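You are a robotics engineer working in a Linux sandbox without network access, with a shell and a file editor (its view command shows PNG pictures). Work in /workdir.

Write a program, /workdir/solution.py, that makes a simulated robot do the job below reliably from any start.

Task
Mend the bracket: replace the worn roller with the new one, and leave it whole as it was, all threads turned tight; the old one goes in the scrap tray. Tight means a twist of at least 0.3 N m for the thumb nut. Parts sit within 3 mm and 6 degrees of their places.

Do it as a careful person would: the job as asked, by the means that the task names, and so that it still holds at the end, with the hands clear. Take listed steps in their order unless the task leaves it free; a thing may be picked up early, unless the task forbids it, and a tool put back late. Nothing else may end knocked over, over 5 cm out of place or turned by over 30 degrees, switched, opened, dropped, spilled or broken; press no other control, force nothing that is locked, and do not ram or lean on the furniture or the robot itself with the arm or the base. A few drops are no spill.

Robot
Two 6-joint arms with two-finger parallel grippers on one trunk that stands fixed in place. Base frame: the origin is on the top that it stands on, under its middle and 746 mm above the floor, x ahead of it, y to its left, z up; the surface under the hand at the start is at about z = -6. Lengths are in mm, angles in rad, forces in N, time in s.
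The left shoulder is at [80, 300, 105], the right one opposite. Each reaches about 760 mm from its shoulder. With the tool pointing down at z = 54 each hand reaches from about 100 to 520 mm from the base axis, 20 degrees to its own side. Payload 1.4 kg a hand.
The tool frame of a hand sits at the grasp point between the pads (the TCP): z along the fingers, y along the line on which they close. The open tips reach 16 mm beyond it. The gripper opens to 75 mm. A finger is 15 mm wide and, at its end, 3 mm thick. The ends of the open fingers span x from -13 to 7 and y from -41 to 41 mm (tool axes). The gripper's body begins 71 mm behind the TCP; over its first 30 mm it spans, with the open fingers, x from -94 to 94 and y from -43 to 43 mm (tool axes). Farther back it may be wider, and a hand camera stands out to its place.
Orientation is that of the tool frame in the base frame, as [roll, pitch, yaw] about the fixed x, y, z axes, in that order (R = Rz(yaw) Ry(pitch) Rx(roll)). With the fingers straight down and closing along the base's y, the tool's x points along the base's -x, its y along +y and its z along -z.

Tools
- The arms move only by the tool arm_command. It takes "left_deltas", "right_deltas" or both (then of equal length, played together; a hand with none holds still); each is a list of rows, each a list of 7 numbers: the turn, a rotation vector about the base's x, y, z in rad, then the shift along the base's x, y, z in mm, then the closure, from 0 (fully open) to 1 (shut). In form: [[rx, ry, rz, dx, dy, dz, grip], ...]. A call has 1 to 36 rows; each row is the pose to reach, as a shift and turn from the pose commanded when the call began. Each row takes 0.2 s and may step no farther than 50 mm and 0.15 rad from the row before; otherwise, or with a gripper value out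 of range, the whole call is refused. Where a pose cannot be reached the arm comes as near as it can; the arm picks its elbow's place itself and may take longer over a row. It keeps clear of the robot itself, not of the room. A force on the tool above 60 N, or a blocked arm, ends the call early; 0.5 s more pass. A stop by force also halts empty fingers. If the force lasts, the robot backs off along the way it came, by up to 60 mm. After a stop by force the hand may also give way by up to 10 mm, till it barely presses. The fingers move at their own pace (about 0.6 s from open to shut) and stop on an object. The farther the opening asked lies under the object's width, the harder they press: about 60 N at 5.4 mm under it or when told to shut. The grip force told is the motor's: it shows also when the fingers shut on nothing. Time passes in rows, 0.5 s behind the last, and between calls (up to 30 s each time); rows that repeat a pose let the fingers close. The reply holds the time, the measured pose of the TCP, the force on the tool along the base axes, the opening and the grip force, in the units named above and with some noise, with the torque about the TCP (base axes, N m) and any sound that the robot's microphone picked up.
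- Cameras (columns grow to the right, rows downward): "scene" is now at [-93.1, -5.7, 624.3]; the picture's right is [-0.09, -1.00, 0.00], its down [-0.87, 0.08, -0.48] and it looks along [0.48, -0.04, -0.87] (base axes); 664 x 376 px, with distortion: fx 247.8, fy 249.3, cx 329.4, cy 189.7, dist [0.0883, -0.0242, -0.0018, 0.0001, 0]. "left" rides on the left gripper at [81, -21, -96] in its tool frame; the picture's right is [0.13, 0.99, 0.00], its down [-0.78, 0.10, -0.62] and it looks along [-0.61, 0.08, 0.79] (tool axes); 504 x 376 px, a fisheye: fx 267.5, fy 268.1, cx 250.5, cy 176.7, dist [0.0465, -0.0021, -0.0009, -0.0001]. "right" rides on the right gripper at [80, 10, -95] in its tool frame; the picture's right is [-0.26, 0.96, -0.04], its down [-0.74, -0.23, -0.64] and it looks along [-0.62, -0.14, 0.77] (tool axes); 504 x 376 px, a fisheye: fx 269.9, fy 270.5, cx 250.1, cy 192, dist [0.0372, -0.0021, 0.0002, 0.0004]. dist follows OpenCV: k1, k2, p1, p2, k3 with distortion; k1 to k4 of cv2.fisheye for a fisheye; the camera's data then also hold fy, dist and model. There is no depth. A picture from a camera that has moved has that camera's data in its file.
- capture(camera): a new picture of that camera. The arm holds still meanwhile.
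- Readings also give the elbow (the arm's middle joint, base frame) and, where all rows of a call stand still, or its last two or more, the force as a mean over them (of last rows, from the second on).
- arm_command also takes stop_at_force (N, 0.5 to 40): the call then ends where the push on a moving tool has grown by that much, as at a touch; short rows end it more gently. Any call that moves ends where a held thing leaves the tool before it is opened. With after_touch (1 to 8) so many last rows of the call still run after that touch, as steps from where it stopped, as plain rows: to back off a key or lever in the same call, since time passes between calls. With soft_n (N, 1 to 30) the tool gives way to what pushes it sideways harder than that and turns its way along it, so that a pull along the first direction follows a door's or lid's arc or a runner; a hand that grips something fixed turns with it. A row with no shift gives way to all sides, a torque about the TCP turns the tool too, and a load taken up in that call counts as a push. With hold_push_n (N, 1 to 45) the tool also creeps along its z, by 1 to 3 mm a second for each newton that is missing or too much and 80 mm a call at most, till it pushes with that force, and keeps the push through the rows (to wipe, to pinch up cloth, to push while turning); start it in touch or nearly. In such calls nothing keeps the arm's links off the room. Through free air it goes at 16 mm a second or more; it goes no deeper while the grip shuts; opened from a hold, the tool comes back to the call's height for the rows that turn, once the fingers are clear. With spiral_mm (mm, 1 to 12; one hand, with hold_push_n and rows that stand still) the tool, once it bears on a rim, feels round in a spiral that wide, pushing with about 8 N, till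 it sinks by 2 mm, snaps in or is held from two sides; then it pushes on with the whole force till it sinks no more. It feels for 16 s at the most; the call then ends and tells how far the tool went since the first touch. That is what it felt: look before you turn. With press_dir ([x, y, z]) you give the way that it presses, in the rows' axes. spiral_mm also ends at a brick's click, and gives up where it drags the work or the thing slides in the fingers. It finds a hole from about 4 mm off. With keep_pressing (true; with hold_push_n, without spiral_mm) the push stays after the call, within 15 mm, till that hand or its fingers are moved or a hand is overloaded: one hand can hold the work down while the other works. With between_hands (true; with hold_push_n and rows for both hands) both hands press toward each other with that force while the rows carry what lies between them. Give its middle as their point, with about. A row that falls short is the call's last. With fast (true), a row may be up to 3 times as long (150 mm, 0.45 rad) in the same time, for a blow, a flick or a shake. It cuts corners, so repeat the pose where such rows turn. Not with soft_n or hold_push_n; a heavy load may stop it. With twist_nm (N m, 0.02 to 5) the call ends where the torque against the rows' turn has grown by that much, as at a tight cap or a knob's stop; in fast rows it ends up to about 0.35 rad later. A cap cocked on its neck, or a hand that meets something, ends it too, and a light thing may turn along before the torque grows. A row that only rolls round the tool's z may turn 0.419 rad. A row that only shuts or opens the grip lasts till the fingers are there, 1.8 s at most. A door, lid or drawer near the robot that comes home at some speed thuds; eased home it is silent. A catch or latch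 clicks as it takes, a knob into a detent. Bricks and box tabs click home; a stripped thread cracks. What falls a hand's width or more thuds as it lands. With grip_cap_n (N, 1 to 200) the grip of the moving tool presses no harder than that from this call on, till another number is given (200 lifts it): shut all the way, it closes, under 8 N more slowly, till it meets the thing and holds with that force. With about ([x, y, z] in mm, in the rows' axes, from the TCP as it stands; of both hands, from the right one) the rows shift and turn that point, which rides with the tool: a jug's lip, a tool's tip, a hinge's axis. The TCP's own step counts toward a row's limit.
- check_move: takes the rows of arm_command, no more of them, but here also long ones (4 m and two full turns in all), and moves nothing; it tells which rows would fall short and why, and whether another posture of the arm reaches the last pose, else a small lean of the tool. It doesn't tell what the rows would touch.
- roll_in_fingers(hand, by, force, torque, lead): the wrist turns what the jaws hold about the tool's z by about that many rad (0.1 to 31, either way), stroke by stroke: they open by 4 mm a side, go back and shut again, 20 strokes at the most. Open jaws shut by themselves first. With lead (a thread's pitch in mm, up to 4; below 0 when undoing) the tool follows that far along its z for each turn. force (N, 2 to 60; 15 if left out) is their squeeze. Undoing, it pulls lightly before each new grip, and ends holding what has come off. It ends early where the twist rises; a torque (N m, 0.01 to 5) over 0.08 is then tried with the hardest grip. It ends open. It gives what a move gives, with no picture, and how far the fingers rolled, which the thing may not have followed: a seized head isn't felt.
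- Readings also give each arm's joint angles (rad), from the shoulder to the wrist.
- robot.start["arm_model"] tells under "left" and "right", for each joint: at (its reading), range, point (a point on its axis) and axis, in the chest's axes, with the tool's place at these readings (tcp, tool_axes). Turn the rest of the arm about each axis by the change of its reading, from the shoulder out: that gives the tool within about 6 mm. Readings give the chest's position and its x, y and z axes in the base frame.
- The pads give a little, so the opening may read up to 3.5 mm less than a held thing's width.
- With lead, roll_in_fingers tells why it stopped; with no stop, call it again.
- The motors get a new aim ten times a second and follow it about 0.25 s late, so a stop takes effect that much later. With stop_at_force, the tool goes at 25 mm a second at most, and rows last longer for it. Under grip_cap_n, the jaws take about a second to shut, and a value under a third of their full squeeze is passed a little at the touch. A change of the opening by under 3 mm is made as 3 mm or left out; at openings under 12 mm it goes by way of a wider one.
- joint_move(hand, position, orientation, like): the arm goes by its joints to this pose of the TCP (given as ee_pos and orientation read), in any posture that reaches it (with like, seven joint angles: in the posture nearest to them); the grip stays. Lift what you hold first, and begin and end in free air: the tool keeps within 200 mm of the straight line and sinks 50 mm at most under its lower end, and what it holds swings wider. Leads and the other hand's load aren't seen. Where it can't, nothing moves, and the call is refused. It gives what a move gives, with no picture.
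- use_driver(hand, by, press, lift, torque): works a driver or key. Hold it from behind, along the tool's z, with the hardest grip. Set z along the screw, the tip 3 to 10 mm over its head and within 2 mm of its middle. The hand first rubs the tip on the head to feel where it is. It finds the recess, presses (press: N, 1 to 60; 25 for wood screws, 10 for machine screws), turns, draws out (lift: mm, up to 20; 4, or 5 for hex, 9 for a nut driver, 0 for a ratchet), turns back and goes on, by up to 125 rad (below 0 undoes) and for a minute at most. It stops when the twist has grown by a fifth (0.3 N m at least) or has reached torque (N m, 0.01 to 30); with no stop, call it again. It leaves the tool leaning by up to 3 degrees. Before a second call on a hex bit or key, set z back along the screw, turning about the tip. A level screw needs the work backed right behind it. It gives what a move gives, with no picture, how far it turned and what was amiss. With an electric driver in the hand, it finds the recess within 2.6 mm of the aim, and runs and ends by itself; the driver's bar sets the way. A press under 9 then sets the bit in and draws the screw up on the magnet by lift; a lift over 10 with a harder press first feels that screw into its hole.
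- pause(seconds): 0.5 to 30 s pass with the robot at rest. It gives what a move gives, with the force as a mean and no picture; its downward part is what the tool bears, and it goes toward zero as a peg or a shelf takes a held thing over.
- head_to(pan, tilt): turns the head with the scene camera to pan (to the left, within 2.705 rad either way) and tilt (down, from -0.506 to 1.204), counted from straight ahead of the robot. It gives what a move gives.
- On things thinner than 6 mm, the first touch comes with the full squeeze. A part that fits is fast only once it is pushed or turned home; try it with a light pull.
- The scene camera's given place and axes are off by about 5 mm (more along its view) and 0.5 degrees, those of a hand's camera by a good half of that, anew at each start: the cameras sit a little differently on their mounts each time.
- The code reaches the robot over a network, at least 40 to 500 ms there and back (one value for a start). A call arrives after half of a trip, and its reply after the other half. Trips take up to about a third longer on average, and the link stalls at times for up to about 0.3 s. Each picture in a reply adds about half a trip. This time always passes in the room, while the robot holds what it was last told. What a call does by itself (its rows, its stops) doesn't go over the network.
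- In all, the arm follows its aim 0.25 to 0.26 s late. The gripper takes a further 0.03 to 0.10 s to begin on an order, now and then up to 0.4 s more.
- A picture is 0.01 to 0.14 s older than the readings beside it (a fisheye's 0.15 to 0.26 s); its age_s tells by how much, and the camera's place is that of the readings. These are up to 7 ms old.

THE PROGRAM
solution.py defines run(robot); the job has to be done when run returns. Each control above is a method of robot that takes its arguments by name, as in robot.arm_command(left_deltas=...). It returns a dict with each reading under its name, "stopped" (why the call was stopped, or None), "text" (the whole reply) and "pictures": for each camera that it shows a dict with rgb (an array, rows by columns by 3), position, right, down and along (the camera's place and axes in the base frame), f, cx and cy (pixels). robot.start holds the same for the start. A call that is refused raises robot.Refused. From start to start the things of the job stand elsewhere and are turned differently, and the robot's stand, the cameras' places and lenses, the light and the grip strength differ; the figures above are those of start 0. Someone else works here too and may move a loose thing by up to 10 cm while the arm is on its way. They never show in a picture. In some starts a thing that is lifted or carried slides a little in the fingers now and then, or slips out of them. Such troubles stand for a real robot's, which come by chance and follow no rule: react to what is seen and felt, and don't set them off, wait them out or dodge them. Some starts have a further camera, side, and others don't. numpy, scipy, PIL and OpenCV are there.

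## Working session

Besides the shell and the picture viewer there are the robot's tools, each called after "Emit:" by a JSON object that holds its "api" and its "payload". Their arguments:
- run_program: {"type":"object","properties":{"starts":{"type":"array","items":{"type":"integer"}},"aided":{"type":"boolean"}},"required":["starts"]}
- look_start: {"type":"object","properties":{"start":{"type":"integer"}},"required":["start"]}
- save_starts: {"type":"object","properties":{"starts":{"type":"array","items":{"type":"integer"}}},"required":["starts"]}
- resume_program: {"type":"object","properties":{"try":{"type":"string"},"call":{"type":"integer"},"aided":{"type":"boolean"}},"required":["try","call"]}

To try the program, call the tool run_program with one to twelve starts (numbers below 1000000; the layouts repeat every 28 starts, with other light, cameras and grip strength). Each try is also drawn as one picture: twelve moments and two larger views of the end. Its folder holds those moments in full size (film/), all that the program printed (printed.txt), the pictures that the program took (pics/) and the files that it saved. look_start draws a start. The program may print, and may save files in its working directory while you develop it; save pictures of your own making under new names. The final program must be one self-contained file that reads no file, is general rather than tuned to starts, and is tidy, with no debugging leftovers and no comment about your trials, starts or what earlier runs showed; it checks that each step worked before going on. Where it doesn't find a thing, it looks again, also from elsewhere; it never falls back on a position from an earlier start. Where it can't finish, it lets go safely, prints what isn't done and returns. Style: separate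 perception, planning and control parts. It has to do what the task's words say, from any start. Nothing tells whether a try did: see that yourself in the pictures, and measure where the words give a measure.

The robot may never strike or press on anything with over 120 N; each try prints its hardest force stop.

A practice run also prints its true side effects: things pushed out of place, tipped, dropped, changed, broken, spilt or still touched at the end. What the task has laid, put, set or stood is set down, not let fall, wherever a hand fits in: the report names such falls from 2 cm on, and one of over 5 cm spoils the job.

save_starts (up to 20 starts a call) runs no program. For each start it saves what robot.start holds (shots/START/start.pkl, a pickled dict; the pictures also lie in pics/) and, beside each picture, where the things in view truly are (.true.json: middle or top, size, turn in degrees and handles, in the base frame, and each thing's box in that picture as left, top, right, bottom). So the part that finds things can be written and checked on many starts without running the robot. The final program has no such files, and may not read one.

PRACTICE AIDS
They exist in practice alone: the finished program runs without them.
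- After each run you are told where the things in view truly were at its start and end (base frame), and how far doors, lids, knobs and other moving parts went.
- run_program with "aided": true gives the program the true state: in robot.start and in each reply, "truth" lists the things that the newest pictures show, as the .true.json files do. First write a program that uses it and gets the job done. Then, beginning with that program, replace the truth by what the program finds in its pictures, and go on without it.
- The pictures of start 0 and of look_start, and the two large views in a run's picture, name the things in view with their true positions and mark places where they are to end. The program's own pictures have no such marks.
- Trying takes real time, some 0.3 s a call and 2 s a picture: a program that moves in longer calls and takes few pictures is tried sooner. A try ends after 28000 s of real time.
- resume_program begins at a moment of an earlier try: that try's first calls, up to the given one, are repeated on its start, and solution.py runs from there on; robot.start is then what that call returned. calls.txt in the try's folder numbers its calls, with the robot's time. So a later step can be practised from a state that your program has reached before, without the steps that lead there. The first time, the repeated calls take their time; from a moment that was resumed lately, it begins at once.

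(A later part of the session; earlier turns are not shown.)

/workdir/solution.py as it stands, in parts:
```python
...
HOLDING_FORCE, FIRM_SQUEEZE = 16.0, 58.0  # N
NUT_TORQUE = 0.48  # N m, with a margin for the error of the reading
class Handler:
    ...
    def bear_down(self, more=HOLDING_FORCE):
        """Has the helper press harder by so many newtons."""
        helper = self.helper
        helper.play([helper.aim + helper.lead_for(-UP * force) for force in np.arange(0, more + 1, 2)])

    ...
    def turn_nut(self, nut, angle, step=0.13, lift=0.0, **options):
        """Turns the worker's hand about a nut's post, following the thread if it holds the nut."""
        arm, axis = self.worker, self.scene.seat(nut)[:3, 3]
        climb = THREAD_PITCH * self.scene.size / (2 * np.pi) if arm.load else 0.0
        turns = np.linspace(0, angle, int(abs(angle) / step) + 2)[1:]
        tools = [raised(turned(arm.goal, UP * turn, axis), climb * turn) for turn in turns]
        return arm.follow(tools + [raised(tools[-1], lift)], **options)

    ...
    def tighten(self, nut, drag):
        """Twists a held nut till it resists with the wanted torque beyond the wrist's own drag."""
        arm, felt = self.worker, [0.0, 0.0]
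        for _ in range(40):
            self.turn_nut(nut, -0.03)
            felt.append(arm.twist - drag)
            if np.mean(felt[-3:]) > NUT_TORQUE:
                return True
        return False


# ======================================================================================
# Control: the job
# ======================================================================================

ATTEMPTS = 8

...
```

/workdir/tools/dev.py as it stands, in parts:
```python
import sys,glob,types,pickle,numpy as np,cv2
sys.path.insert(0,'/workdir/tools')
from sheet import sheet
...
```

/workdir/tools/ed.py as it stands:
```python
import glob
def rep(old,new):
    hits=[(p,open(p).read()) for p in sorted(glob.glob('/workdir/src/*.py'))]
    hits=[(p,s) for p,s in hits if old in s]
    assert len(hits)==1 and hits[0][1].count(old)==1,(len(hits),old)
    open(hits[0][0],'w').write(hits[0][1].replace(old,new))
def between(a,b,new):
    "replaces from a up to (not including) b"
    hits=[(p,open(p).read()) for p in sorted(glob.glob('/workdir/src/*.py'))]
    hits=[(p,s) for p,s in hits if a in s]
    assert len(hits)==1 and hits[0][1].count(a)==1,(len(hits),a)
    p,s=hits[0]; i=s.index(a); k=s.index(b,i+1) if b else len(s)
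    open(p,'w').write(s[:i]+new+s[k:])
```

```bash
cd /workdir; grep -n "def bear_down" -A30 solution.py; grep -n "def look_at_bracket" -A40 solution.py; grep -n "def turn_nut" -A30 solution.py; grep -n "can't be held down" -B45 -A5 solution.py
```

```text
2165:    def bear_down(self, more=HOLDING_FORCE):
2166-        """Has the helper press harder by so many newtons."""
2167-        helper = self.helper
2168-        helper.play([helper.aim + helper.lead_for(-UP * force) for force in np.arange(0, more + 1, 2)])
2169-
2170-    @contextlib.contextmanager
2171-    def plate_held(self, part):
2172-        """Has the helper press the plate down while the worker is at a part, and gives the way to work on it."""
2173-        way, helper = self.touch_plate(part), self.helper
2174-        self.bear_down()
2175-        self.holding = True
2176-        try:
2177-            yield way
2178-        finally:
2179-            self.holding = False
2180-            self.get_clear(self.worker)
2181-            self.go_to_rest(self.worker)
2182-            self.ease_off(helper)
2183-            self.go_to_rest(helper)
2184-
2185-    def get_clear(self, arm):
2186-        """Lets go of a held part that is still on its post."""
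2187-        part = arm.load
2188-        if part and self.height_of(part) < POST_TOP - 2 and self.scene.over_plate(tips_of(arm.tool)):
2189-            self.release(part, rise=max(UNSEATED, self.height_of(part) - SEATS[NUT]) if part.kind is NUT else UNSEATED)
2190-
2191-    def ease_off(self, arm):
2192-        """Takes a push or a pull away by degrees."""
2193-        arm.play(np.linspace(arm.aim, arm.reach(arm.goal), 7)[1:])
2194-
2195-    def pull_off_ring(self, ring):
959:    def look_at_bracket(self, arm, shifts=(1, 10, 50)):
960-        """Corrects the calibration by a picture of the bracket, which may have shifted. None if it isn't seen."""
961-        calibration, picture = self.calibration, arm.picture()
962-        photo = self.photo(arm, picture)
963-        sensitivity = calibration.sensitivity(arm.side, arm.angles)
964-
965-        def doubt(shift):
966-            return sensitivity @ calibration.doubt @ sensitivity.T + spread(shift, shift, 0, 0, 0, shift / 200)
967-
968-        def surprise(shift):
969-            return match.offset @ np.linalg.solve(doubt(shift), match.offset) + np.linalg.slogdet(doubt(shift))[1]
970-        for shift in shifts:
971-            match = photo.match(self.bracket_model(), self.size, doubt(shift), self.loose_model(), good=0.75)
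972-            if match.count * match.quality > 40 and match.quality > 0.6:
973-                calibration.loosen("bracket", min(shifts, key=surprise) * np.array([1, 1, 1 / 200]))
974-                calibration.learn(sensitivity, match)
975-                return self.photo(arm, picture)
976-        return None
977-
978-    def blueness(self, pose, photos):
979-        """How blue the tyre of a roller at this pose looks."""
980-        samples = []
981-        for photo in photos:
982-            eye = apply(inv(pose), photo.camera[:3, 3])
983-            band = [along(bearing(eye) + a) * 25 + UP * np.clip(eye[2], 6, 18) for a in np.linspace(-0.9, 0.9, 15)]
984-            points = apply(pose, np.array(band) * self.size)
985-            samples += list(photo.tones(points[photo.unhidden(points, self.bracket_model(), self.size)], BLUE))
986-        return np.median(samples) if samples else np.nan
987-
988-    def darkness(self, points, photo):
989-        """How much darker than the bare table some points look."""
990-        table = GRID[self.bare][::20]
991-        table = table[photo.shows(table)]
992-        return np.median(photo.tones(points, DARK)) - np.median(photo.tones(table, DARK)) if len(table) else np.nan
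993-
994-    def has_colour(self, kind, pose, photo):
995-        """Tells the rollers apart, a nut's red top from its steel foot, and the brace and spacer from mere edges."""
996-        circle = np.array([along(angle) for angle in range(19)]) * self.size
997-        middle = apply(pose, kind.middle * self.size)
998-        if kind is NUT:
999-            eye = apply(inv(pose), photo.camera[:3, 3])
--
1890:    def look_at_bracket(self, arm):
1891-        photo = self.scene.look_at_bracket(arm)
1892-        if not photo:
1893-            any(map(self.scene.follow_bracket, self.scene.fixed_photos()))
1894-            raise Trouble("the bracket isn't where it was")
1895-        return photo
1896-
1897-    def hover(self, arm, aim, opening=None):
1898-        """Goes to a pose that aim() gives by the bracket's place, till a look confirms that place."""
1899-        for _ in range(4):
1900-            arm.travel(aim(), opening)
1901-            photo = self.look_at_bracket(arm)
1902-            if norm(tips_of(aim()) - tips_of(arm.tool)) < 10:
1903-                break
1904-        return photo
1905-
1906-    def look_at_post(self, part):
1907-        """Notes how high a part stands on its post, if it shows there from any side."""
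1908-        arm, scene = self.worker, self.scene
1909-        self.make_way(arm)
1910-        part.rise = part.rise or UNSEATED
1911-        for grasp in self.planner.post_views(arm, part):
1912-            photo = self.hover(arm, lambda: arm.overhead(scene.seat(part) @ grasp), FULL_OPENING)
1913-            rise = scene.height_over_seat(part, photo)
1914-            if rise is not None:
1915-                break
1916-        part.rise = None if rise is None else rise * (rise > 2.7)
1917-
1918-    def search(self, part):
1919-        """Finds a loose part: near where it was lost, or wherever a patch of its colour shows from afar."""
1920-        scene, visited = self.scene, []
1921-
1922-        def is_at(point):
1923-            if point is None or len(visited) > 6 or any(norm((point - other)[:2]) < 60 for other in visited):
1924-                return False
1925-            visited.append(point)
1926-            return any(scene.spot(part, photo) for photo in self.look_at(point))
1927-
1928-        def shows(photo):
1929-            leads = (photo.on_level(pixel, level) for pixel, level, _ in scene.hints(part, photo))
1930-            return scene.spot(part, photo) or any(map(is_at, list(leads)[:2]))
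2230:    def turn_nut(self, nut, angle, step=0.13, lift=0.0, **options):
2231-        """Turns the worker's hand about a nut's post, following the thread if it holds the nut."""
2232-        arm, axis = self.worker, self.scene.seat(nut)[:3, 3]
2233-        climb = THREAD_PITCH * self.scene.size / (2 * np.pi) if arm.load else 0.0
2234-        turns = np.linspace(0, angle, int(abs(angle) / step) + 2)[1:]
2235-        tools = [raised(turned(arm.goal, UP * turn, axis), climb * turn) for turn in turns]
2236-        return arm.follow(tools + [raised(tools[-1], lift)], **options)
2237-
2238-    def regrip_nut(self, nut, rise, heading, lean, squeeze):
2239-        """Lets a nut go, turns the hand back to a heading and grips it anew."""
2240-        arm, scene = self.worker, self.scene
2241-        self.release(nut, rise=rise)
2242-        facing = bearing(scene.seat(nut)[:3, 3] - arm.foot)
2243-        self.turn_nut(nut, wrap(heading - facing) - wrap(heading_of(arm.goal) - facing), 0.28, fast=True)
2244-        scene.look_at_bracket(arm)  # little of it shows from here, but the helper keeps it in its place
2245-        arm.move(scene.pose(nut) @ self.planner.grasp_of(NUT, heading - yaw_of(scene.pose(nut)), lean))
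2246-        self.grip(arm, nut, squeeze)
2247-
2248-    def comes_off(self, nut, angle, step):
2249-        """Undoes a held nut by an angle, and tells whether it then follows a light pull."""
2250-        height = self.height_of(nut)
2251-        self.turn_nut(nut, angle, step, lift=7.5)
2252-        if self.height_of(nut) > height + 3.3:
2253-            return True
2254-        self.worker.move(raised(self.worker.goal, -7.5))
2255-        return False
2256-
2257-    def unscrew(self, nut):
2258-        """Undoes a nut stroke by stroke. One that has fallen back on its post may only need freeing."""
2259-        arm, scene, rise = self.worker, self.scene, nut.rise
2260-        with self.plate_held(nut) as (lean, sweep):
1530-        scene, room = self.scene, self.scene.room()
1531-        obstacles = [(POSTS, scene.calibration.bracket)] + scene.bracket_model()[1:] + scene.loose_model()
1532-        fingers = np.vstack(hand_pieces(PRESS_OPENING)[1:])
1533-        hand, widths = hand_balls(PRESS_OPENING, scene.calibration.mounts[arm.side])
1534-        places = {138: 0, 48: 8, 10: 11} if part.kind is RING else {138: 30, 48: 0, -48: 0, -138: 0}
1535-        for x, y, veer, lean, roll in itertools.product(places, (-44, -34, 0, 34, 44), (-0.5, 0, 0.5),
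1536-                                                        (0.3, 0.5, 0.7, 0.85, 1.0), (-1.5, -0.8, 0, 0.8, 1.5)):
1537-            point = scene.on_bracket(x * np.sign(part.post), PLATE_TOP, y)[:3, 3]
1538-            tool = hand_pose(point, bearing(point - arm.foot) + veer, lean) @ flat_pose(0, 0, roll)
1539-            tool = pose_of(point - min(apply(tool, fingers), key=lambda corner: corner[2])) @ tool
1540-            centres = apply(tool, hand)
1541-            over_plate = np.where(widths > 10, centres[:, 2] - point[2], 1000)
1542-            clearance = (np.minimum(gap_to(obstacles, scene.size, centres), over_plate) - widths).min()
1543-            if clearance > 5 and arm.misfit(tool) == 0:
1544-                centres, radii = arm.balls(tool, PRESS_OPENING)
1545-                crowding = (radii - at_cells(room, centres))[norm(centres - point, axis=1) < 250].max()
1546-                cost = places[x] + abs(y) / 8 + 10 * abs(veer) + 3 * abs(roll) + 25 * lean
1547-                cost += 40 * sum(norm(tool - other) < 15 for other in self.failed_poses)
1548-                yield cost + max(0, crowding) / 3 + 2 * max(0, 14 - clearance), tool, (centres, radii)
1549-
1550-    def hold(self, worker, helper, part):
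1551-        """A way to work on a part, with the worker's rest and poses and the pose in which the helper presses."""
1552-        def balls(arm, tools, opening=FULL_OPENING):
1553-            return [np.concatenate(column) for column in zip(*(arm.balls(tool, opening) for tool in tools))]
1554-
1555-        @functools.cache
1556-        def route(number, outward):
1557-            rest, tools = drawn_in(worker, outward), ways[number][2]
1558-            first, last = (worker.arc(rest, worker.overhead(tools[end])) for end in (0, -1))
1559-            return balls(worker, first[::2] + last[::2])
1560-        ways = list((self.ways_to_turn if part.kind is NUT else self.ways_to_pull)(worker, part))
1561-        presses, options = list(self.presses(helper, part)), []
1562-        for number, (cost, _, tools) in enumerate(ways):
1563-            at_work = balls(worker, tools)
1564-            gaps = [gap_between(at_work, pressing) for _, _, pressing in presses]
1565-            options += [(cost + more + max(0, 30 - gap), number, press, pressing)
1566-                        for gap, (more, press, pressing) in zip(gaps, presses) if gap > 8]
1567-        for (_, number, press, pressing), outward in itertools.product(sorted(options, key=score_of), (0.0, 0.4, 0.8)):
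1568-            (_, way, tools), rest = ways[number], drawn_in(worker, outward)
1569-            above = [raised(press, CARRY), raised(press, CARRY / 2)]
1570-            closer = pose_of(8 * (along(bearing(tips_of(tools[0]) - apply(press, -100 * UP))) + UP)) @ press
1571-            if gap_between(route(number, outward), pressing) > 8 and \
1572-                    gap_between(worker.balls(rest), balls(helper, above)) > 30 and \
1573-                    worker.may_go_beside(rest, tools, closer):
1574-                return way, rest, tools, press
1575:        raise Trouble("the plate can't be held down")
1576-
1577-
1578-# ======================================================================================
1579-# Control: one arm
1580-# ======================================================================================
```

```bash
cd /workdir; grep -n "HOLDING_FORCE =\|NUT_TORQUE =\|HOLDING_FORCE,\|NUT_TORQUE," solution.py; d=$(ls -d */050_start290* 2>/dev/null || find . -maxdepth 3 -name "050_start290*"); echo $d; ls $d; tail -5 $d/calls.txt | cut -c1-300; grep -n "def lead_for" -A12 solution.py; grep -n "def twist" -B1 -A6 solution.py; grep -n "def play" -A32 solution.py
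```

```text
1838:HOLDING_FORCE, FIRM_SQUEEZE = 16.0, 58.0  # N
1839:NUT_TORQUE = 0.48  # N m, with a margin for the error of the reading
runs/050_start290
calls.txt
film
film.png
pics
printed.txt
solution.py
4711 3125.6 s check_move
4712 3125.9 s check_move
4713 3127.6 s arm_command
4714 3135.6 s arm_command
4715 3136.5 s arm_command
1815:    def lead_for(self, force, torque=(0, 0, 0)):
1816-        """How far the motors' aim must lead the soft joints for the fingertips to exert a force and a torque."""
1817-        tool, pivots, axes = self.chain.forward(self.angles)
1818-        return (axes * (np.cross(tips_of(tool) - pivots, force) / 1000 + torque)).sum(1) / self.STIFFNESS
1819-
1820-    def shut(self, squeeze, opening):
1821-        self.asked_opening = max(0.0, opening)
1822-        self.play([self.aim], grip_cap_n=squeeze)
1823-
1824-    def open(self, opening):
1825-        self.asked_opening = opening
1826-        self.play([self.aim])
1827-
1718:    def play(self, stops, **options):
1719-        """Goes through a list of joint readings. Tells whether a twist ended it."""
1720-        steps = list(np.clip(stops, *self.chain.limits.T))
1721-        while steps:
1722-            steps = self._steps(steps, 2.2 if options.get("fast") else 1)
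1723-            stop, done = self._command(steps[:self.ROWS], options), self.ROWS
1724-            if "left the tool" in stop:  # this is also told of a soft part that only gives way
1725-                done = max(1, int(re.search(r"\d+", stop)[0]) - 1)
1726-            elif stop:
1727-                self.goal = self.tool
1728-                if "twist" in stop or "torque" in stop:
1729-                    return True
1730-                raise Trouble(f"the {self.side} arm was {stop}")
1731-            steps = steps[done:]
1732-        return False
1733-
1734-    def follow(self, tools, opening=None, **options):
1735-        self.asked_opening = self.asked_opening if opening is None else opening
1736-        stops = [self.reach(pose_of(self.trim[:3]) @ turned(tool, self.trim[3:], tips_of(tool))) for tool in tools]
1737-        self.goal = tools[-1]
1738-        twisted = self.play(stops, **options)
1739-        if self.fell_short and np.abs(self.aim - self.angles).max() > 0.08:
1740-            self.goal = self.tool
1741-            self.play([self.angles])
1742-            raise Trouble(f"the {self.side} arm falls short of its goal")
1743-        return twisted
1744-
1745-    @staticmethod
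1746-    def line(start, end, step):
1747-        shift, turn = tips_of(end) - tips_of(start), turn_between(start, end)
1748-        count = int(max(norm(shift) / step, norm(turn) / 0.12)) + 1
1749-        return [pose_of(shift * share) @ turned(start, turn * share, tips_of(start))
1750-                for share in np.linspace(0, 1, count + 1)[1:]]
```

```bash
cd /workdir; cat > /tmp/e.py <<'EOF'
import sys
sys.path.insert(0,'/workdir/tools')
from ed import *
rep('''NUT_TORQUE = 0.48  # N m, with a margin for the error of the reading''',
    '''NUT_TORQUE, LASTING_TORQUE = 0.48, 0.39  # N m, with a margin for the error of the reading''')
rep('''        """Twists a held nut till it resists with the wanted torque beyond the wrist's own drag."""
        arm, felt = self.worker, [0.0, 0.0]
        for _ in range(40):
            self.turn_nut(nut, -0.03)
            felt.append(arm.twist - drag)
            if np.mean(felt[-3:]) > NUT_TORQUE:
                return True
        return False
''', '''        """Twists a held nut till it resists with the wanted torque beyond the wrist's own drag.

        A twist that stops growing may be turning the bracket along: the helper then presses harder.
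        """
        arm, felt, helped = self.worker, [0.0] * 9, False
        for _ in range(40):
            self.turn_nut(nut, -0.03)
            felt.append(arm.twist - drag)
            if np.mean(felt[-3:]) > NUT_TORQUE or np.mean(felt[-10:]) > LASTING_TORQUE:
                return True
            if not helped and min(felt[-8:]) > NUT_TORQUE / 2 and np.mean(felt[-4:]) < np.mean(felt[-8:-4]) + 0.03:
                self.bear_down(HOLDING_FORCE / 2)
                helped = True
        return False
''')
EOF
python /tmp/e.py; cat src/*.py > solution.py; diff /tmp/solution_050.py solution.py; python tools/unused.py; python -c "import solution"
```

```text
1839c1839
< NUT_TORQUE = 0.48  # N m, with a margin for the error of the reading
---
> NUT_TORQUE, LASTING_TORQUE = 0.48, 0.39  # N m, with a margin for the error of the reading
2291,2292c2291,2295
<         """Twists a held nut till it resists with the wanted torque beyond the wrist's own drag."""
<         arm, felt = self.worker, [0.0, 0.0]
---
>         """Twists a held nut till it resists with the wanted torque beyond the wrist's own drag.
> 
>         A twist that stops growing may be turning the bracket along: the helper then presses harder.
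>         """
>         arm, felt, helped = self.worker, [0.0] * 9, False
2296c2299
<             if np.mean(felt[-3:]) > NUT_TORQUE:
---
>             if np.mean(felt[-3:]) > NUT_TORQUE or np.mean(felt[-10:]) > LASTING_TORQUE:
2297a2301,2303
>             if not helped and min(felt[-8:]) > NUT_TORQUE / 2 and np.mean(felt[-4:]) < np.mean(felt[-8:-4]) + 0.03:
>                 self.bear_down(HOLDING_FORCE / 2)
>                 helped = True
unused ['_', 'run']
2491 lines; long: []
```

Emit:
{"api": "run_program", "payload": {"starts": [290,294,295,296,297,298,299,300,301,302,303]}}

```text
start 290: the simulator could not run this start; take another

start 294: the program ran to its end; ended at 1637 s after 995 calls; force stops 0; side effects: none; picture: runs/051_start294/film.png
truly, at the start (base frame, mm): bracket plate middle [419.0, -121.0, 43.0], turned -51.0 degrees; new roller middle [299.0, -294.0, 4.0], turned 73.0 degrees; roller middle [474.0, -190.0, 26.0], turned -51.0 degrees; nylon spacer middle [364.0, -52.0, 51.0], turned -51.0 degrees; nylon spacer middle [474.0, -190.0, 51.0], turned -51.0 degrees; axle brace middle [419.0, -121.0, 65.0], turned -51.0 degrees; idler arm middle [389.0, -84.0, 82.0], turned -51.0 degrees; damping bush middle [364.0, -52.0, 77.0], turned -51.0 degrees; damping bush middle [474.0, -190.0, 78.0], turned -51.0 degrees; retaining ring middle [364.0, -52.0, 41.0], turned -51.0 degrees; retaining ring middle [474.0, -190.0, 41.0], turned -51.0 degrees; thumb nut middle [364.0, -52.0, 91.0], turned -51.0 degrees; thumb nut middle [474.0, -190.0, 93.0], turned 116.0 degrees; worn roller middle [364.0, -52.0, 26.0], turned -51.0 degrees; scrap top [277.0, 208.0, -3.0], turned -72.0 degrees; scrap tray middle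 [277.0, 208.0, 6.0], turned -72.0 degrees
truly, at the end (base frame, mm): bracket plate middle [420.0, -122.0, 43.0], turned -51.0 degrees; new roller middle [365.0, -54.0, 26.0], turned 113.0 degrees; roller middle [474.0, -191.0, 26.0], turned -51.0 degrees; nylon spacer middle [364.0, -53.0, 51.0], turned -169.0 degrees; axle brace middle [420.0, -123.0, 65.0], turned -51.0 degrees; idler arm middle [390.0, -85.0, 82.0], turned -52.0 degrees; damping bush middle [364.0, -54.0, 77.0], turned -27.0 degrees; damping bush middle [475.0, -191.0, 78.0], turned -39.0 degrees; retaining ring middle [365.0, -53.0, 41.0], turned -89.0 degrees; retaining ring middle [474.0, -191.0, 41.0], turned -51.0 degrees; thumb nut middle [365.0, -53.0, 91.0], turned -91.0 degrees; thumb nut middle [474.0, -191.0, 91.0], turned -3.0 degrees; worn roller middle [283.0, 207.0, 8.0], turned 115.0 degrees; scrap top [277.0, 208.0, -3.0], turned -72.0 degrees; scrap tray middle [277.0, 208.0, 6.0], turned -72.0 degrees
While trying to scrap the worn roller: the worn roller slipped out of the fingers
The roller is replaced and both thumb nuts are tight.

start 295: the program ran to its end; ended at 603 s after 344 calls; force stops 0; side effects: none; picture: runs/051_start295/film.png
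truly, at the start (base frame, mm): bracket plate middle [249.0, -73.0, 46.0], turned -145.0 degrees; new roller middle [323.0, -541.0, 6.0], turned -78.0 degrees; roller middle [175.0, -124.0, 29.0], turned -145.0 degrees; axle brace middle [249.0, -73.0, 69.0], turned -145.0 degrees; idler arm middle [289.0, -45.0, 86.0], turned -145.0 degrees; damping bush middle [322.0, -22.0, 81.0], turned -145.0 degrees; damping bush middle [175.0, -124.0, 81.0], turned -145.0 degrees; retaining ring middle [322.0, -22.0, 44.0], turned -145.0 degrees; retaining ring middle [175.0, -124.0, 44.0], turned -145.0 degrees; thumb nut middle [322.0, -22.0, 97.0], turned 71.0 degrees; thumb nut middle [175.0, -124.0, 95.0], turned -145.0 degrees; worn roller middle [322.0, -22.0, 29.0], turned -145.0 degrees; scrap top [392.0, 258.0, -1.0], turned -76.0 degrees; scrap tray middle [392.0, 258.0, 9.0], turned -76.0 degrees; leaflet middle [596.0, -214.0, 125.0], turned -83.0 degrees; drum belt box middle [728.0, -522.0, 38.0], turned -48.0 degrees
truly, at the end (base frame, mm): bracket plate middle [249.0, -74.0, 46.0], turned -146.0 degrees; new roller middle [323.0, -541.0, 6.0], turned -78.0 degrees; roller middle [175.0, -124.0, 29.0], turned -146.0 degrees; nylon spacer middle [175.0, -124.0, 54.0], turned -146.0 degrees; axle brace middle [248.0, -74.0, 69.0], turned -146.0 degrees; idler arm middle [287.0, -54.0, 99.0], turned -147.0 degrees; damping bush middle [346.0, -233.0, -1.0], turned 153.0 degrees; damping bush middle [297.0, -280.0, -1.0], turned 163.0 degrees; retaining ring middle [322.0, -23.0, 44.0], turned -146.0 degrees; retaining ring middle [175.0, -124.0, 44.0], turned -146.0 degrees; thumb nut middle [345.0, -278.0, 5.0], turned 121.0 degrees; thumb nut middle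 [262.0, -315.0, 5.0], turned 95.0 degrees; worn roller middle [322.0, -23.0, 29.0], turned -146.0 degrees; scrap top [392.0, 258.0, -1.0], turned -76.0 degrees; scrap tray middle [392.0, 258.0, 9.0], turned -76.0 degrees; leaflet middle [596.0, -214.0, 125.0], turned -83.0 degrees
While trying to take off the thumb nut: the left arm falls short of its goal
While trying to take off the thumb nut: the thumb nut slipped out of the fingers
While trying to take off the idler arm: the idler arm slipped out of the fingers
While trying to take off the idler arm: the bracket isn't where it was
While trying to take off the idler arm: the bracket isn't where it was
While trying to take off the idler arm: the bracket isn't where it was
While trying to take off the idler arm: the bracket isn't where it was
While trying to take off the idler arm: the bracket isn't where it was
While trying to take off the idler arm: the bracket isn't where it was
While trying to take off the idler arm: the bracket isn't where it was
Not done: take off the idler arm; take off the axle brace; take off the spacer; take off the retaining ring; scrap the worn roller; gather fallen parts; fit the new roller; fit the retaining ring; fit the spacer; fit the axle brace; fit the idler arm; fit the bush; fit the bush; fit the thumb nut; fit the thumb nut; take the hands clear

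start 296: the program ran to its end; ended at 1953 s after 1064 calls; force stops 0; side effects: none; picture: runs/051_start296/film.png
truly, at the start (base frame, mm): bracket plate middle [333.0, -116.0, 48.0], turned -162.0 degrees; new roller middle [289.0, -514.0, 9.0], turned 162.0 degrees; roller middle [249.0, -142.0, 31.0], turned -162.0 degrees; nylon spacer middle [417.0, -89.0, 55.0], turned -162.0 degrees; axle brace middle [333.0, -116.0, 70.0], turned -162.0 degrees; idler arm middle [379.0, -101.0, 87.0], turned -162.0 degrees; damping bush middle [417.0, -89.0, 83.0], turned -162.0 degrees; damping bush middle [249.0, -142.0, 83.0], turned -162.0 degrees; retaining ring middle [417.0, -89.0, 46.0], turned -162.0 degrees; retaining ring middle [249.0, -142.0, 46.0], turned -162.0 degrees; thumb nut middle [417.0, -89.0, 96.0], turned -9.0 degrees; thumb nut middle [249.0, -142.0, 98.0], turned 73.0 degrees; worn roller middle [417.0, -89.0, 31.0], turned -162.0 degrees; scrap top [469.0, 156.0, 1.0], turned -101.0 degrees; scrap tray middle [469.0, 156.0, 10.0], turned -101.0 degrees; leaflet middle [637.0, -321.0, 128.0], turned -90.0 degrees
truly, at the end (base frame, mm): bracket plate middle [328.0, -107.0, 48.0], turned -168.0 degrees; new roller middle [415.0, -89.0, 31.0], turned -110.0 degrees; roller middle [242.0, -126.0, 31.0], turned -168.0 degrees; nylon spacer middle [242.0, -126.0, 55.0], turned -168.0 degrees; axle brace middle [327.0, -107.0, 70.0], turned -168.0 degrees; idler arm middle [374.0, -97.0, 87.0], turned -168.0 degrees; damping bush middle [413.0, -89.0, 82.0], turned 178.0 degrees; damping bush middle [241.0, -126.0, 83.0], turned -155.0 degrees; retaining ring middle [414.0, -88.0, 46.0], turned -37.0 degrees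; retaining ring middle [242.0, -126.0, 46.0], turned -168.0 degrees; thumb nut middle [414.0, -88.0, 96.0], turned 164.0 degrees; thumb nut middle [242.0, -126.0, 96.0], turned -115.0 degrees; worn roller middle [479.0, 151.0, 12.0], turned -89.0 degrees; scrap top [469.0, 156.0, 1.0], turned -101.0 degrees; scrap tray middle [469.0, 156.0, 10.0], turned -101.0 degrees; leaflet middle [637.0, -321.0, 128.0], turned -90.0 degrees
The roller is replaced and both thumb nuts are tight.

start 297: the program ran to its end; ended at 1540 s after 974 calls; force stops 0; side effects: none; picture: runs/051_start297/film.png
truly, at the start (base frame, mm): bracket plate middle [254.0, -55.0, 45.0], turned -28.0 degrees; new roller middle [369.0, -222.0, 5.0], turned 61.0 degrees; roller middle [333.0, -97.0, 28.0], turned -28.0 degrees; nylon spacer middle [175.0, -14.0, 53.0], turned -28.0 degrees; nylon spacer middle [333.0, -97.0, 53.0], turned -28.0 degrees; axle brace middle [254.0, -55.0, 68.0], turned -28.0 degrees; idler arm middle [211.0, -33.0, 85.0], turned -28.0 degrees; damping bush middle [175.0, -14.0, 80.0], turned -28.0 degrees; damping bush middle [333.0, -97.0, 80.0], turned -28.0 degrees; retaining ring middle [175.0, -14.0, 43.0], turned -28.0 degrees; retaining ring middle [333.0, -97.0, 43.0], turned -28.0 degrees; thumb nut middle [175.0, -14.0, 95.0], turned 99.0 degrees; thumb nut middle [333.0, -97.0, 95.0], turned 23.0 degrees; worn roller middle [175.0, -14.0, 28.0], turned -28.0 degrees; scrap top [490.0, 247.0, -2.0], turned -82.0 degrees; scrap tray middle [490.0, 247.0, 7.0], turned -82.0 degrees
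truly, at the end (base frame, mm): bracket plate middle [254.0, -56.0, 45.0], turned -28.0 degrees; new roller middle [175.0, -14.0, 28.0], turned 97.0 degrees; roller middle [333.0, -97.0, 28.0], turned -28.0 degrees; nylon spacer middle [174.0, -14.0, 53.0], turned -27.0 degrees; nylon spacer middle [334.0, -97.0, 53.0], turned -28.0 degrees; axle brace middle [254.0, -56.0, 68.0], turned -28.0 degrees; idler arm middle [210.0, -32.0, 84.0], turned -27.0 degrees; damping bush middle [174.0, -14.0, 80.0], turned -57.0 degrees; damping bush middle [333.0, -97.0, 80.0], turned -42.0 degrees; retaining ring middle [175.0, -14.0, 43.0], turned 77.0 degrees; retaining ring middle [333.0, -97.0, 43.0], turned -28.0 degrees; thumb nut middle [175.0, -14.0, 94.0], turned -73.0 degrees; thumb nut middle [333.0, -97.0, 94.0], turned -141.0 degrees; worn roller middle [506.0, 248.0, 9.0], turned 51.0 degrees; scrap top [490.0, 247.0, -2.0], turned -82.0 degrees; scrap tray middle [490.0, 247.0, 7.0], turned -82.0 degrees
The roller is replaced and both thumb nuts are tight.

start 298: the program ran to its end; ended at 1916 s after 1064 calls; force stops 0; side effects: none; picture: runs/051_start298/film.png
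truly, at the start (base frame, mm): bracket plate middle [391.0, -235.0, 50.0], turned -61.0 degrees; new roller middle [692.0, -365.0, 8.0], turned -135.0 degrees; roller middle [437.0, -317.0, 32.0], turned -61.0 degrees; axle brace middle [391.0, -235.0, 74.0], turned -61.0 degrees; idler arm middle [365.0, -189.0, 92.0], turned -61.0 degrees; damping bush middle [344.0, -152.0, 87.0], turned -61.0 degrees; damping bush middle [437.0, -317.0, 87.0], turned -61.0 degrees; retaining ring middle [344.0, -152.0, 48.0], turned -61.0 degrees; retaining ring middle [437.0, -317.0, 48.0], turned -61.0 degrees; thumb nut middle [344.0, -152.0, 102.0], turned 57.0 degrees; thumb nut middle [437.0, -317.0, 103.0], turned -137.0 degrees; worn roller middle [344.0, -152.0, 32.0], turned -61.0 degrees; scrap top [235.0, 182.0, 0.0], turned -36.0 degrees; scrap tray middle [235.0, 182.0, 10.0], turned -36.0 degrees; leaflet middle [541.0, 32.0, 133.0], turned -33.0 degrees
truly, at the end (base frame, mm): bracket plate middle [391.0, -234.0, 50.0], turned -61.0 degrees; new roller middle [346.0, -151.0, 32.0], turned -106.0 degrees; roller middle [438.0, -316.0, 32.0], turned -61.0 degrees; nylon spacer middle [346.0, -151.0, 58.0], turned -60.0 degrees; nylon spacer middle [438.0, -316.0, 58.0], turned -61.0 degrees; axle brace middle [392.0, -234.0, 74.0], turned -61.0 degrees; idler arm middle [367.0, -189.0, 92.0], turned -61.0 degrees; damping bush middle [346.0, -151.0, 87.0], turned -33.0 degrees; damping bush middle [439.0, -316.0, 87.0], turned -43.0 degrees; retaining ring middle [345.0, -151.0, 48.0], turned -60.0 degrees; retaining ring middle [438.0, -316.0, 48.0], turned -61.0 degrees; thumb nut middle [345.0, -151.0, 102.0], turned -174.0 degrees; thumb nut middle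 [438.0, -316.0, 102.0], turned 48.0 degrees; worn roller middle [241.0, 181.0, 12.0], turned 31.0 degrees; scrap top [235.0, 182.0, 0.0], turned -36.0 degrees; scrap tray middle [235.0, 182.0, 10.0], turned -36.0 degrees
The roller is replaced and both thumb nuts are tight.

start 299: the program ran to its end; ended at 959 s after 858 calls; force stops 0; side effects: none; picture: runs/051_start299/film.png
truly, at the start (base frame, mm): bracket plate middle [320.0, -123.0, 48.0], turned -80.0 degrees; new roller middle [404.0, -357.0, 8.0], turned -69.0 degrees; roller middle [336.0, -211.0, 31.0], turned -80.0 degrees; axle brace middle [320.0, -123.0, 71.0], turned -80.0 degrees; idler arm middle [311.0, -74.0, 88.0], turned -80.0 degrees; damping bush middle [304.0, -34.0, 83.0], turned -80.0 degrees; damping bush middle [336.0, -211.0, 83.0], turned -80.0 degrees; retaining ring middle [304.0, -34.0, 46.0], turned -80.0 degrees; retaining ring middle [336.0, -211.0, 46.0], turned -80.0 degrees; thumb nut middle [304.0, -34.0, 97.0], turned -80.0 degrees; thumb nut middle [336.0, -211.0, 97.0], turned -80.0 degrees; worn roller middle [304.0, -34.0, 31.0], turned -80.0 degrees; scrap top [483.0, 239.0, 1.0], turned -99.0 degrees; scrap tray middle [483.0, 239.0, 10.0], turned -99.0 degrees; leaflet middle [662.0, -284.0, 126.0], turned -84.0 degrees
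truly, at the end (base frame, mm): bracket plate middle [320.0, -123.0, 48.0], turned -79.0 degrees; new roller middle [404.0, -357.0, 8.0], turned -69.0 degrees; roller middle [337.0, -211.0, 31.0], turned -79.0 degrees; nylon spacer middle [233.0, -211.0, 2.0], turned -138.0 degrees; nylon spacer middle [337.0, -210.0, 56.0], turned -77.0 degrees; axle brace middle [317.0, -454.0, 5.0], turned -168.0 degrees; idler arm middle [220.0, -383.0, 13.0], turned 137.0 degrees; damping bush middle [257.0, -321.0, 1.0], turned 175.0 degrees; damping bush middle [280.0, -369.0, 1.0], turned -115.0 degrees; retaining ring middle [170.0, -467.0, 1.0], turned -121.0 degrees; retaining ring middle [337.0, -211.0, 46.0], turned -79.0 degrees; thumb nut middle [303.0, -322.0, 6.0], turned -21.0 degrees; thumb nut middle [340.0, -358.0, 6.0], turned 10.0 degrees; worn roller middle [275.0, 75.0, 8.0], turned 46.0 degrees; scrap top [483.0, 239.0, 1.0], turned -99.0 degrees; scrap tray middle [483.0, 239.0, 10.0], turned -99.0 degrees
While trying to scrap the worn roller: the left arm falls short of its goal
While trying to scrap the worn roller: something is in the left hand's way
While trying to scrap the worn roller: the left arm falls short of its goal
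While trying to scrap the worn roller: something is in the left hand's way
While trying to scrap the worn roller: the scrap tray isn't where it was seen
While trying to scrap the worn roller: the scrap tray isn't where it was seen
While trying to scrap the worn roller: the scrap tray isn't where it was seen
While trying to scrap the worn roller: the scrap tray isn't where it was seen
Not done: scrap the worn roller; gather fallen parts; fit the new roller; fit the retaining ring; fit the spacer; fit the axle brace; fit the idler arm; fit the bush; fit the bush; fit the thumb nut; fit the thumb nut; take the hands clear

start 300: the simulator could not run this start; take another

start 301: the program ran to its end; ended at 1850 s after 1129 calls; force stops 0; side effects: none; picture: runs/051_start301/film.png
truly, at the start (base frame, mm): bracket plate middle [375.0, -153.0, 49.0], turned -121.0 degrees; new roller middle [144.0, -389.0, 8.0], turned 128.0 degrees; roller middle [329.0, -230.0, 31.0], turned -121.0 degrees; axle brace middle [375.0, -153.0, 71.0], turned -121.0 degrees; idler arm middle [400.0, -111.0, 88.0], turned -121.0 degrees; damping bush middle [420.0, -76.0, 83.0], turned -121.0 degrees; damping bush middle [329.0, -230.0, 84.0], turned -121.0 degrees; retaining ring middle [420.0, -76.0, 47.0], turned -121.0 degrees; retaining ring middle [329.0, -230.0, 47.0], turned -121.0 degrees; thumb nut middle [420.0, -76.0, 97.0], turned -121.0 degrees; thumb nut middle [329.0, -230.0, 99.0], turned 6.0 degrees; worn roller middle [420.0, -76.0, 31.0], turned -121.0 degrees; scrap top [497.0, 273.0, 1.0], turned -84.0 degrees; scrap tray middle [497.0, 273.0, 11.0], turned -84.0 degrees; leaflet middle [641.0, -82.0, 129.0], turned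 -101.0 degrees; drum belt box middle [538.0, -596.0, 26.0], turned -142.0 degrees
truly, at the end (base frame, mm): bracket plate middle [375.0, -153.0, 49.0], turned -121.0 degrees; new roller middle [420.0, -76.0, 31.0], turned 98.0 degrees; roller middle [329.0, -230.0, 31.0], turned -121.0 degrees; nylon spacer middle [329.0, -230.0, 56.0], turned -121.0 degrees; axle brace middle [374.0, -154.0, 71.0], turned -121.0 degrees; idler arm middle [399.0, -111.0, 88.0], turned -121.0 degrees; damping bush middle [421.0, -76.0, 83.0], turned -126.0 degrees; damping bush middle [329.0, -230.0, 83.0], turned -136.0 degrees; retaining ring middle [421.0, -76.0, 47.0], turned -17.0 degrees; retaining ring middle [329.0, -230.0, 47.0], turned -121.0 degrees; thumb nut middle [421.0, -76.0, 97.0], turned -55.0 degrees; thumb nut middle [329.0, -230.0, 97.0], turned -137.0 degrees; worn roller middle [499.0, 280.0, 12.0], turned 70.0 degrees; scrap top [497.0, 273.0, 1.0], turned -84.0 degrees; scrap tray middle [497.0, 273.0, 11.0], turned -84.0 degrees; drum belt box middle [538.0, -596.0, 26.0], turned -142.0 degrees
While trying to take off the thumb nut: the bracket isn't where it was
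While trying to fit the bush: the bush caught on its post
While trying to fit the bush: the bush caught on its post
The roller is replaced and both thumb nuts are tight.

start 302: the program ran to its end; ended at 1762 s after 1063 calls; force stops 0; side effects: none; picture: runs/051_start302/film.png
truly, at the start (base frame, mm): bracket plate middle [339.0, -129.0, 47.0], turned -44.0 degrees; new roller middle [684.0, -276.0, 5.0], turned 130.0 degrees; roller middle [407.0, -194.0, 29.0], turned -44.0 degrees; nylon spacer middle [407.0, -194.0, 55.0], turned -44.0 degrees; axle brace middle [339.0, -129.0, 71.0], turned -44.0 degrees; idler arm middle [302.0, -93.0, 89.0], turned -44.0 degrees; damping bush middle [272.0, -64.0, 84.0], turned -44.0 degrees; damping bush middle [407.0, -194.0, 84.0], turned -44.0 degrees; retaining ring middle [272.0, -64.0, 45.0], turned -44.0 degrees; retaining ring middle [407.0, -194.0, 45.0], turned -44.0 degrees; thumb nut middle [272.0, -64.0, 99.0], turned 61.0 degrees; thumb nut middle [407.0, -194.0, 99.0], turned -44.0 degrees; worn roller middle [272.0, -64.0, 29.0], turned -44.0 degrees; scrap top [285.0, 239.0, -3.0], turned -58.0 degrees; scrap tray middle [285.0, 239.0, 7.0], turned -58.0 degrees; leaflet middle [571.0, 16.0, 131.0], turned -59.0 degrees
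truly, at the end (base frame, mm): bracket plate middle [339.0, -129.0, 47.0], turned -44.0 degrees; new roller middle [271.0, -64.0, 29.0], turned -156.0 degrees; roller middle [406.0, -195.0, 29.0], turned -44.0 degrees; nylon spacer middle [272.0, -64.0, 55.0], turned -29.0 degrees; nylon spacer middle [406.0, -196.0, 55.0], turned -42.0 degrees; axle brace middle [339.0, -130.0, 71.0], turned -44.0 degrees; idler arm middle [303.0, -94.0, 89.0], turned -44.0 degrees; damping bush middle [271.0, -64.0, 84.0], turned -30.0 degrees; damping bush middle [406.0, -195.0, 84.0], turned -62.0 degrees; retaining ring middle [271.0, -64.0, 45.0], turned -25.0 degrees; retaining ring middle [406.0, -195.0, 45.0], turned -44.0 degrees; thumb nut middle [271.0, -64.0, 98.0], turned -55.0 degrees; thumb nut middle [406.0, -195.0, 99.0], turned 5.0 degrees; worn roller middle [290.0, 240.0, 9.0], turned 50.0 degrees; scrap top [285.0, 239.0, -3.0], turned -58.0 degrees; scrap tray middle [285.0, 239.0, 7.0], turned -58.0 degrees
The roller is replaced and both thumb nuts are tight.

start 303: the program ran to its end; ended at 1816 s after 1168 calls; force stops 0; side effects: none; picture: runs/051_start303/film.png
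truly, at the start (base frame, mm): bracket plate middle [415.0, 70.0, 50.0], turned -110.0 degrees; new roller middle [554.0, -207.0, 9.0], turned -25.0 degrees; roller middle [382.0, -16.0, 32.0], turned -110.0 degrees; nylon spacer middle [447.0, 157.0, 58.0], turned -110.0 degrees; nylon spacer middle [382.0, -16.0, 58.0], turned -110.0 degrees; axle brace middle [415.0, 70.0, 73.0], turned -110.0 degrees; idler arm middle [432.0, 118.0, 90.0], turned -110.0 degrees; damping bush middle [447.0, 157.0, 86.0], turned -110.0 degrees; damping bush middle [382.0, -16.0, 86.0], turned -110.0 degrees; retaining ring middle [447.0, 157.0, 48.0], turned -110.0 degrees; retaining ring middle [382.0, -16.0, 48.0], turned -110.0 degrees; thumb nut middle [447.0, 157.0, 100.0], turned -110.0 degrees; thumb nut middle [382.0, -16.0, 103.0], turned -73.0 degrees; worn roller middle [447.0, 157.0, 32.0], turned -110.0 degrees; scrap top [426.0, 345.0, 1.0], turned -80.0 degrees; scrap tray middle [426.0, 345.0, 11.0], turned -80.0 degrees
truly, at the end (base frame, mm): bracket plate middle [417.0, 68.0, 50.0], turned -111.0 degrees; new roller middle [451.0, 154.0, 32.0], turned 101.0 degrees; roller middle [384.0, -17.0, 32.0], turned -111.0 degrees; nylon spacer middle [384.0, -18.0, 58.0], turned -110.0 degrees; axle brace middle [417.0, 68.0, 73.0], turned -111.0 degrees; idler arm middle [435.0, 115.0, 90.0], turned -111.0 degrees; damping bush middle [450.0, 154.0, 86.0], turned -82.0 degrees; damping bush middle [383.0, -18.0, 86.0], turned -113.0 degrees; retaining ring middle [450.0, 154.0, 48.0], turned -179.0 degrees; retaining ring middle [384.0, -18.0, 48.0], turned -111.0 degrees; thumb nut middle [450.0, 154.0, 100.0], turned -88.0 degrees; thumb nut middle [384.0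, -18.0, 100.0], turned -168.0 degrees; worn roller middle [442.0, 349.0, 13.0], turned -82.0 degrees; scrap top [426.0, 345.0, 1.0], turned -80.0 degrees; scrap tray middle [426.0, 345.0, 11.0], turned -80.0 degrees
The roller is replaced and both thumb nuts are tight.
```

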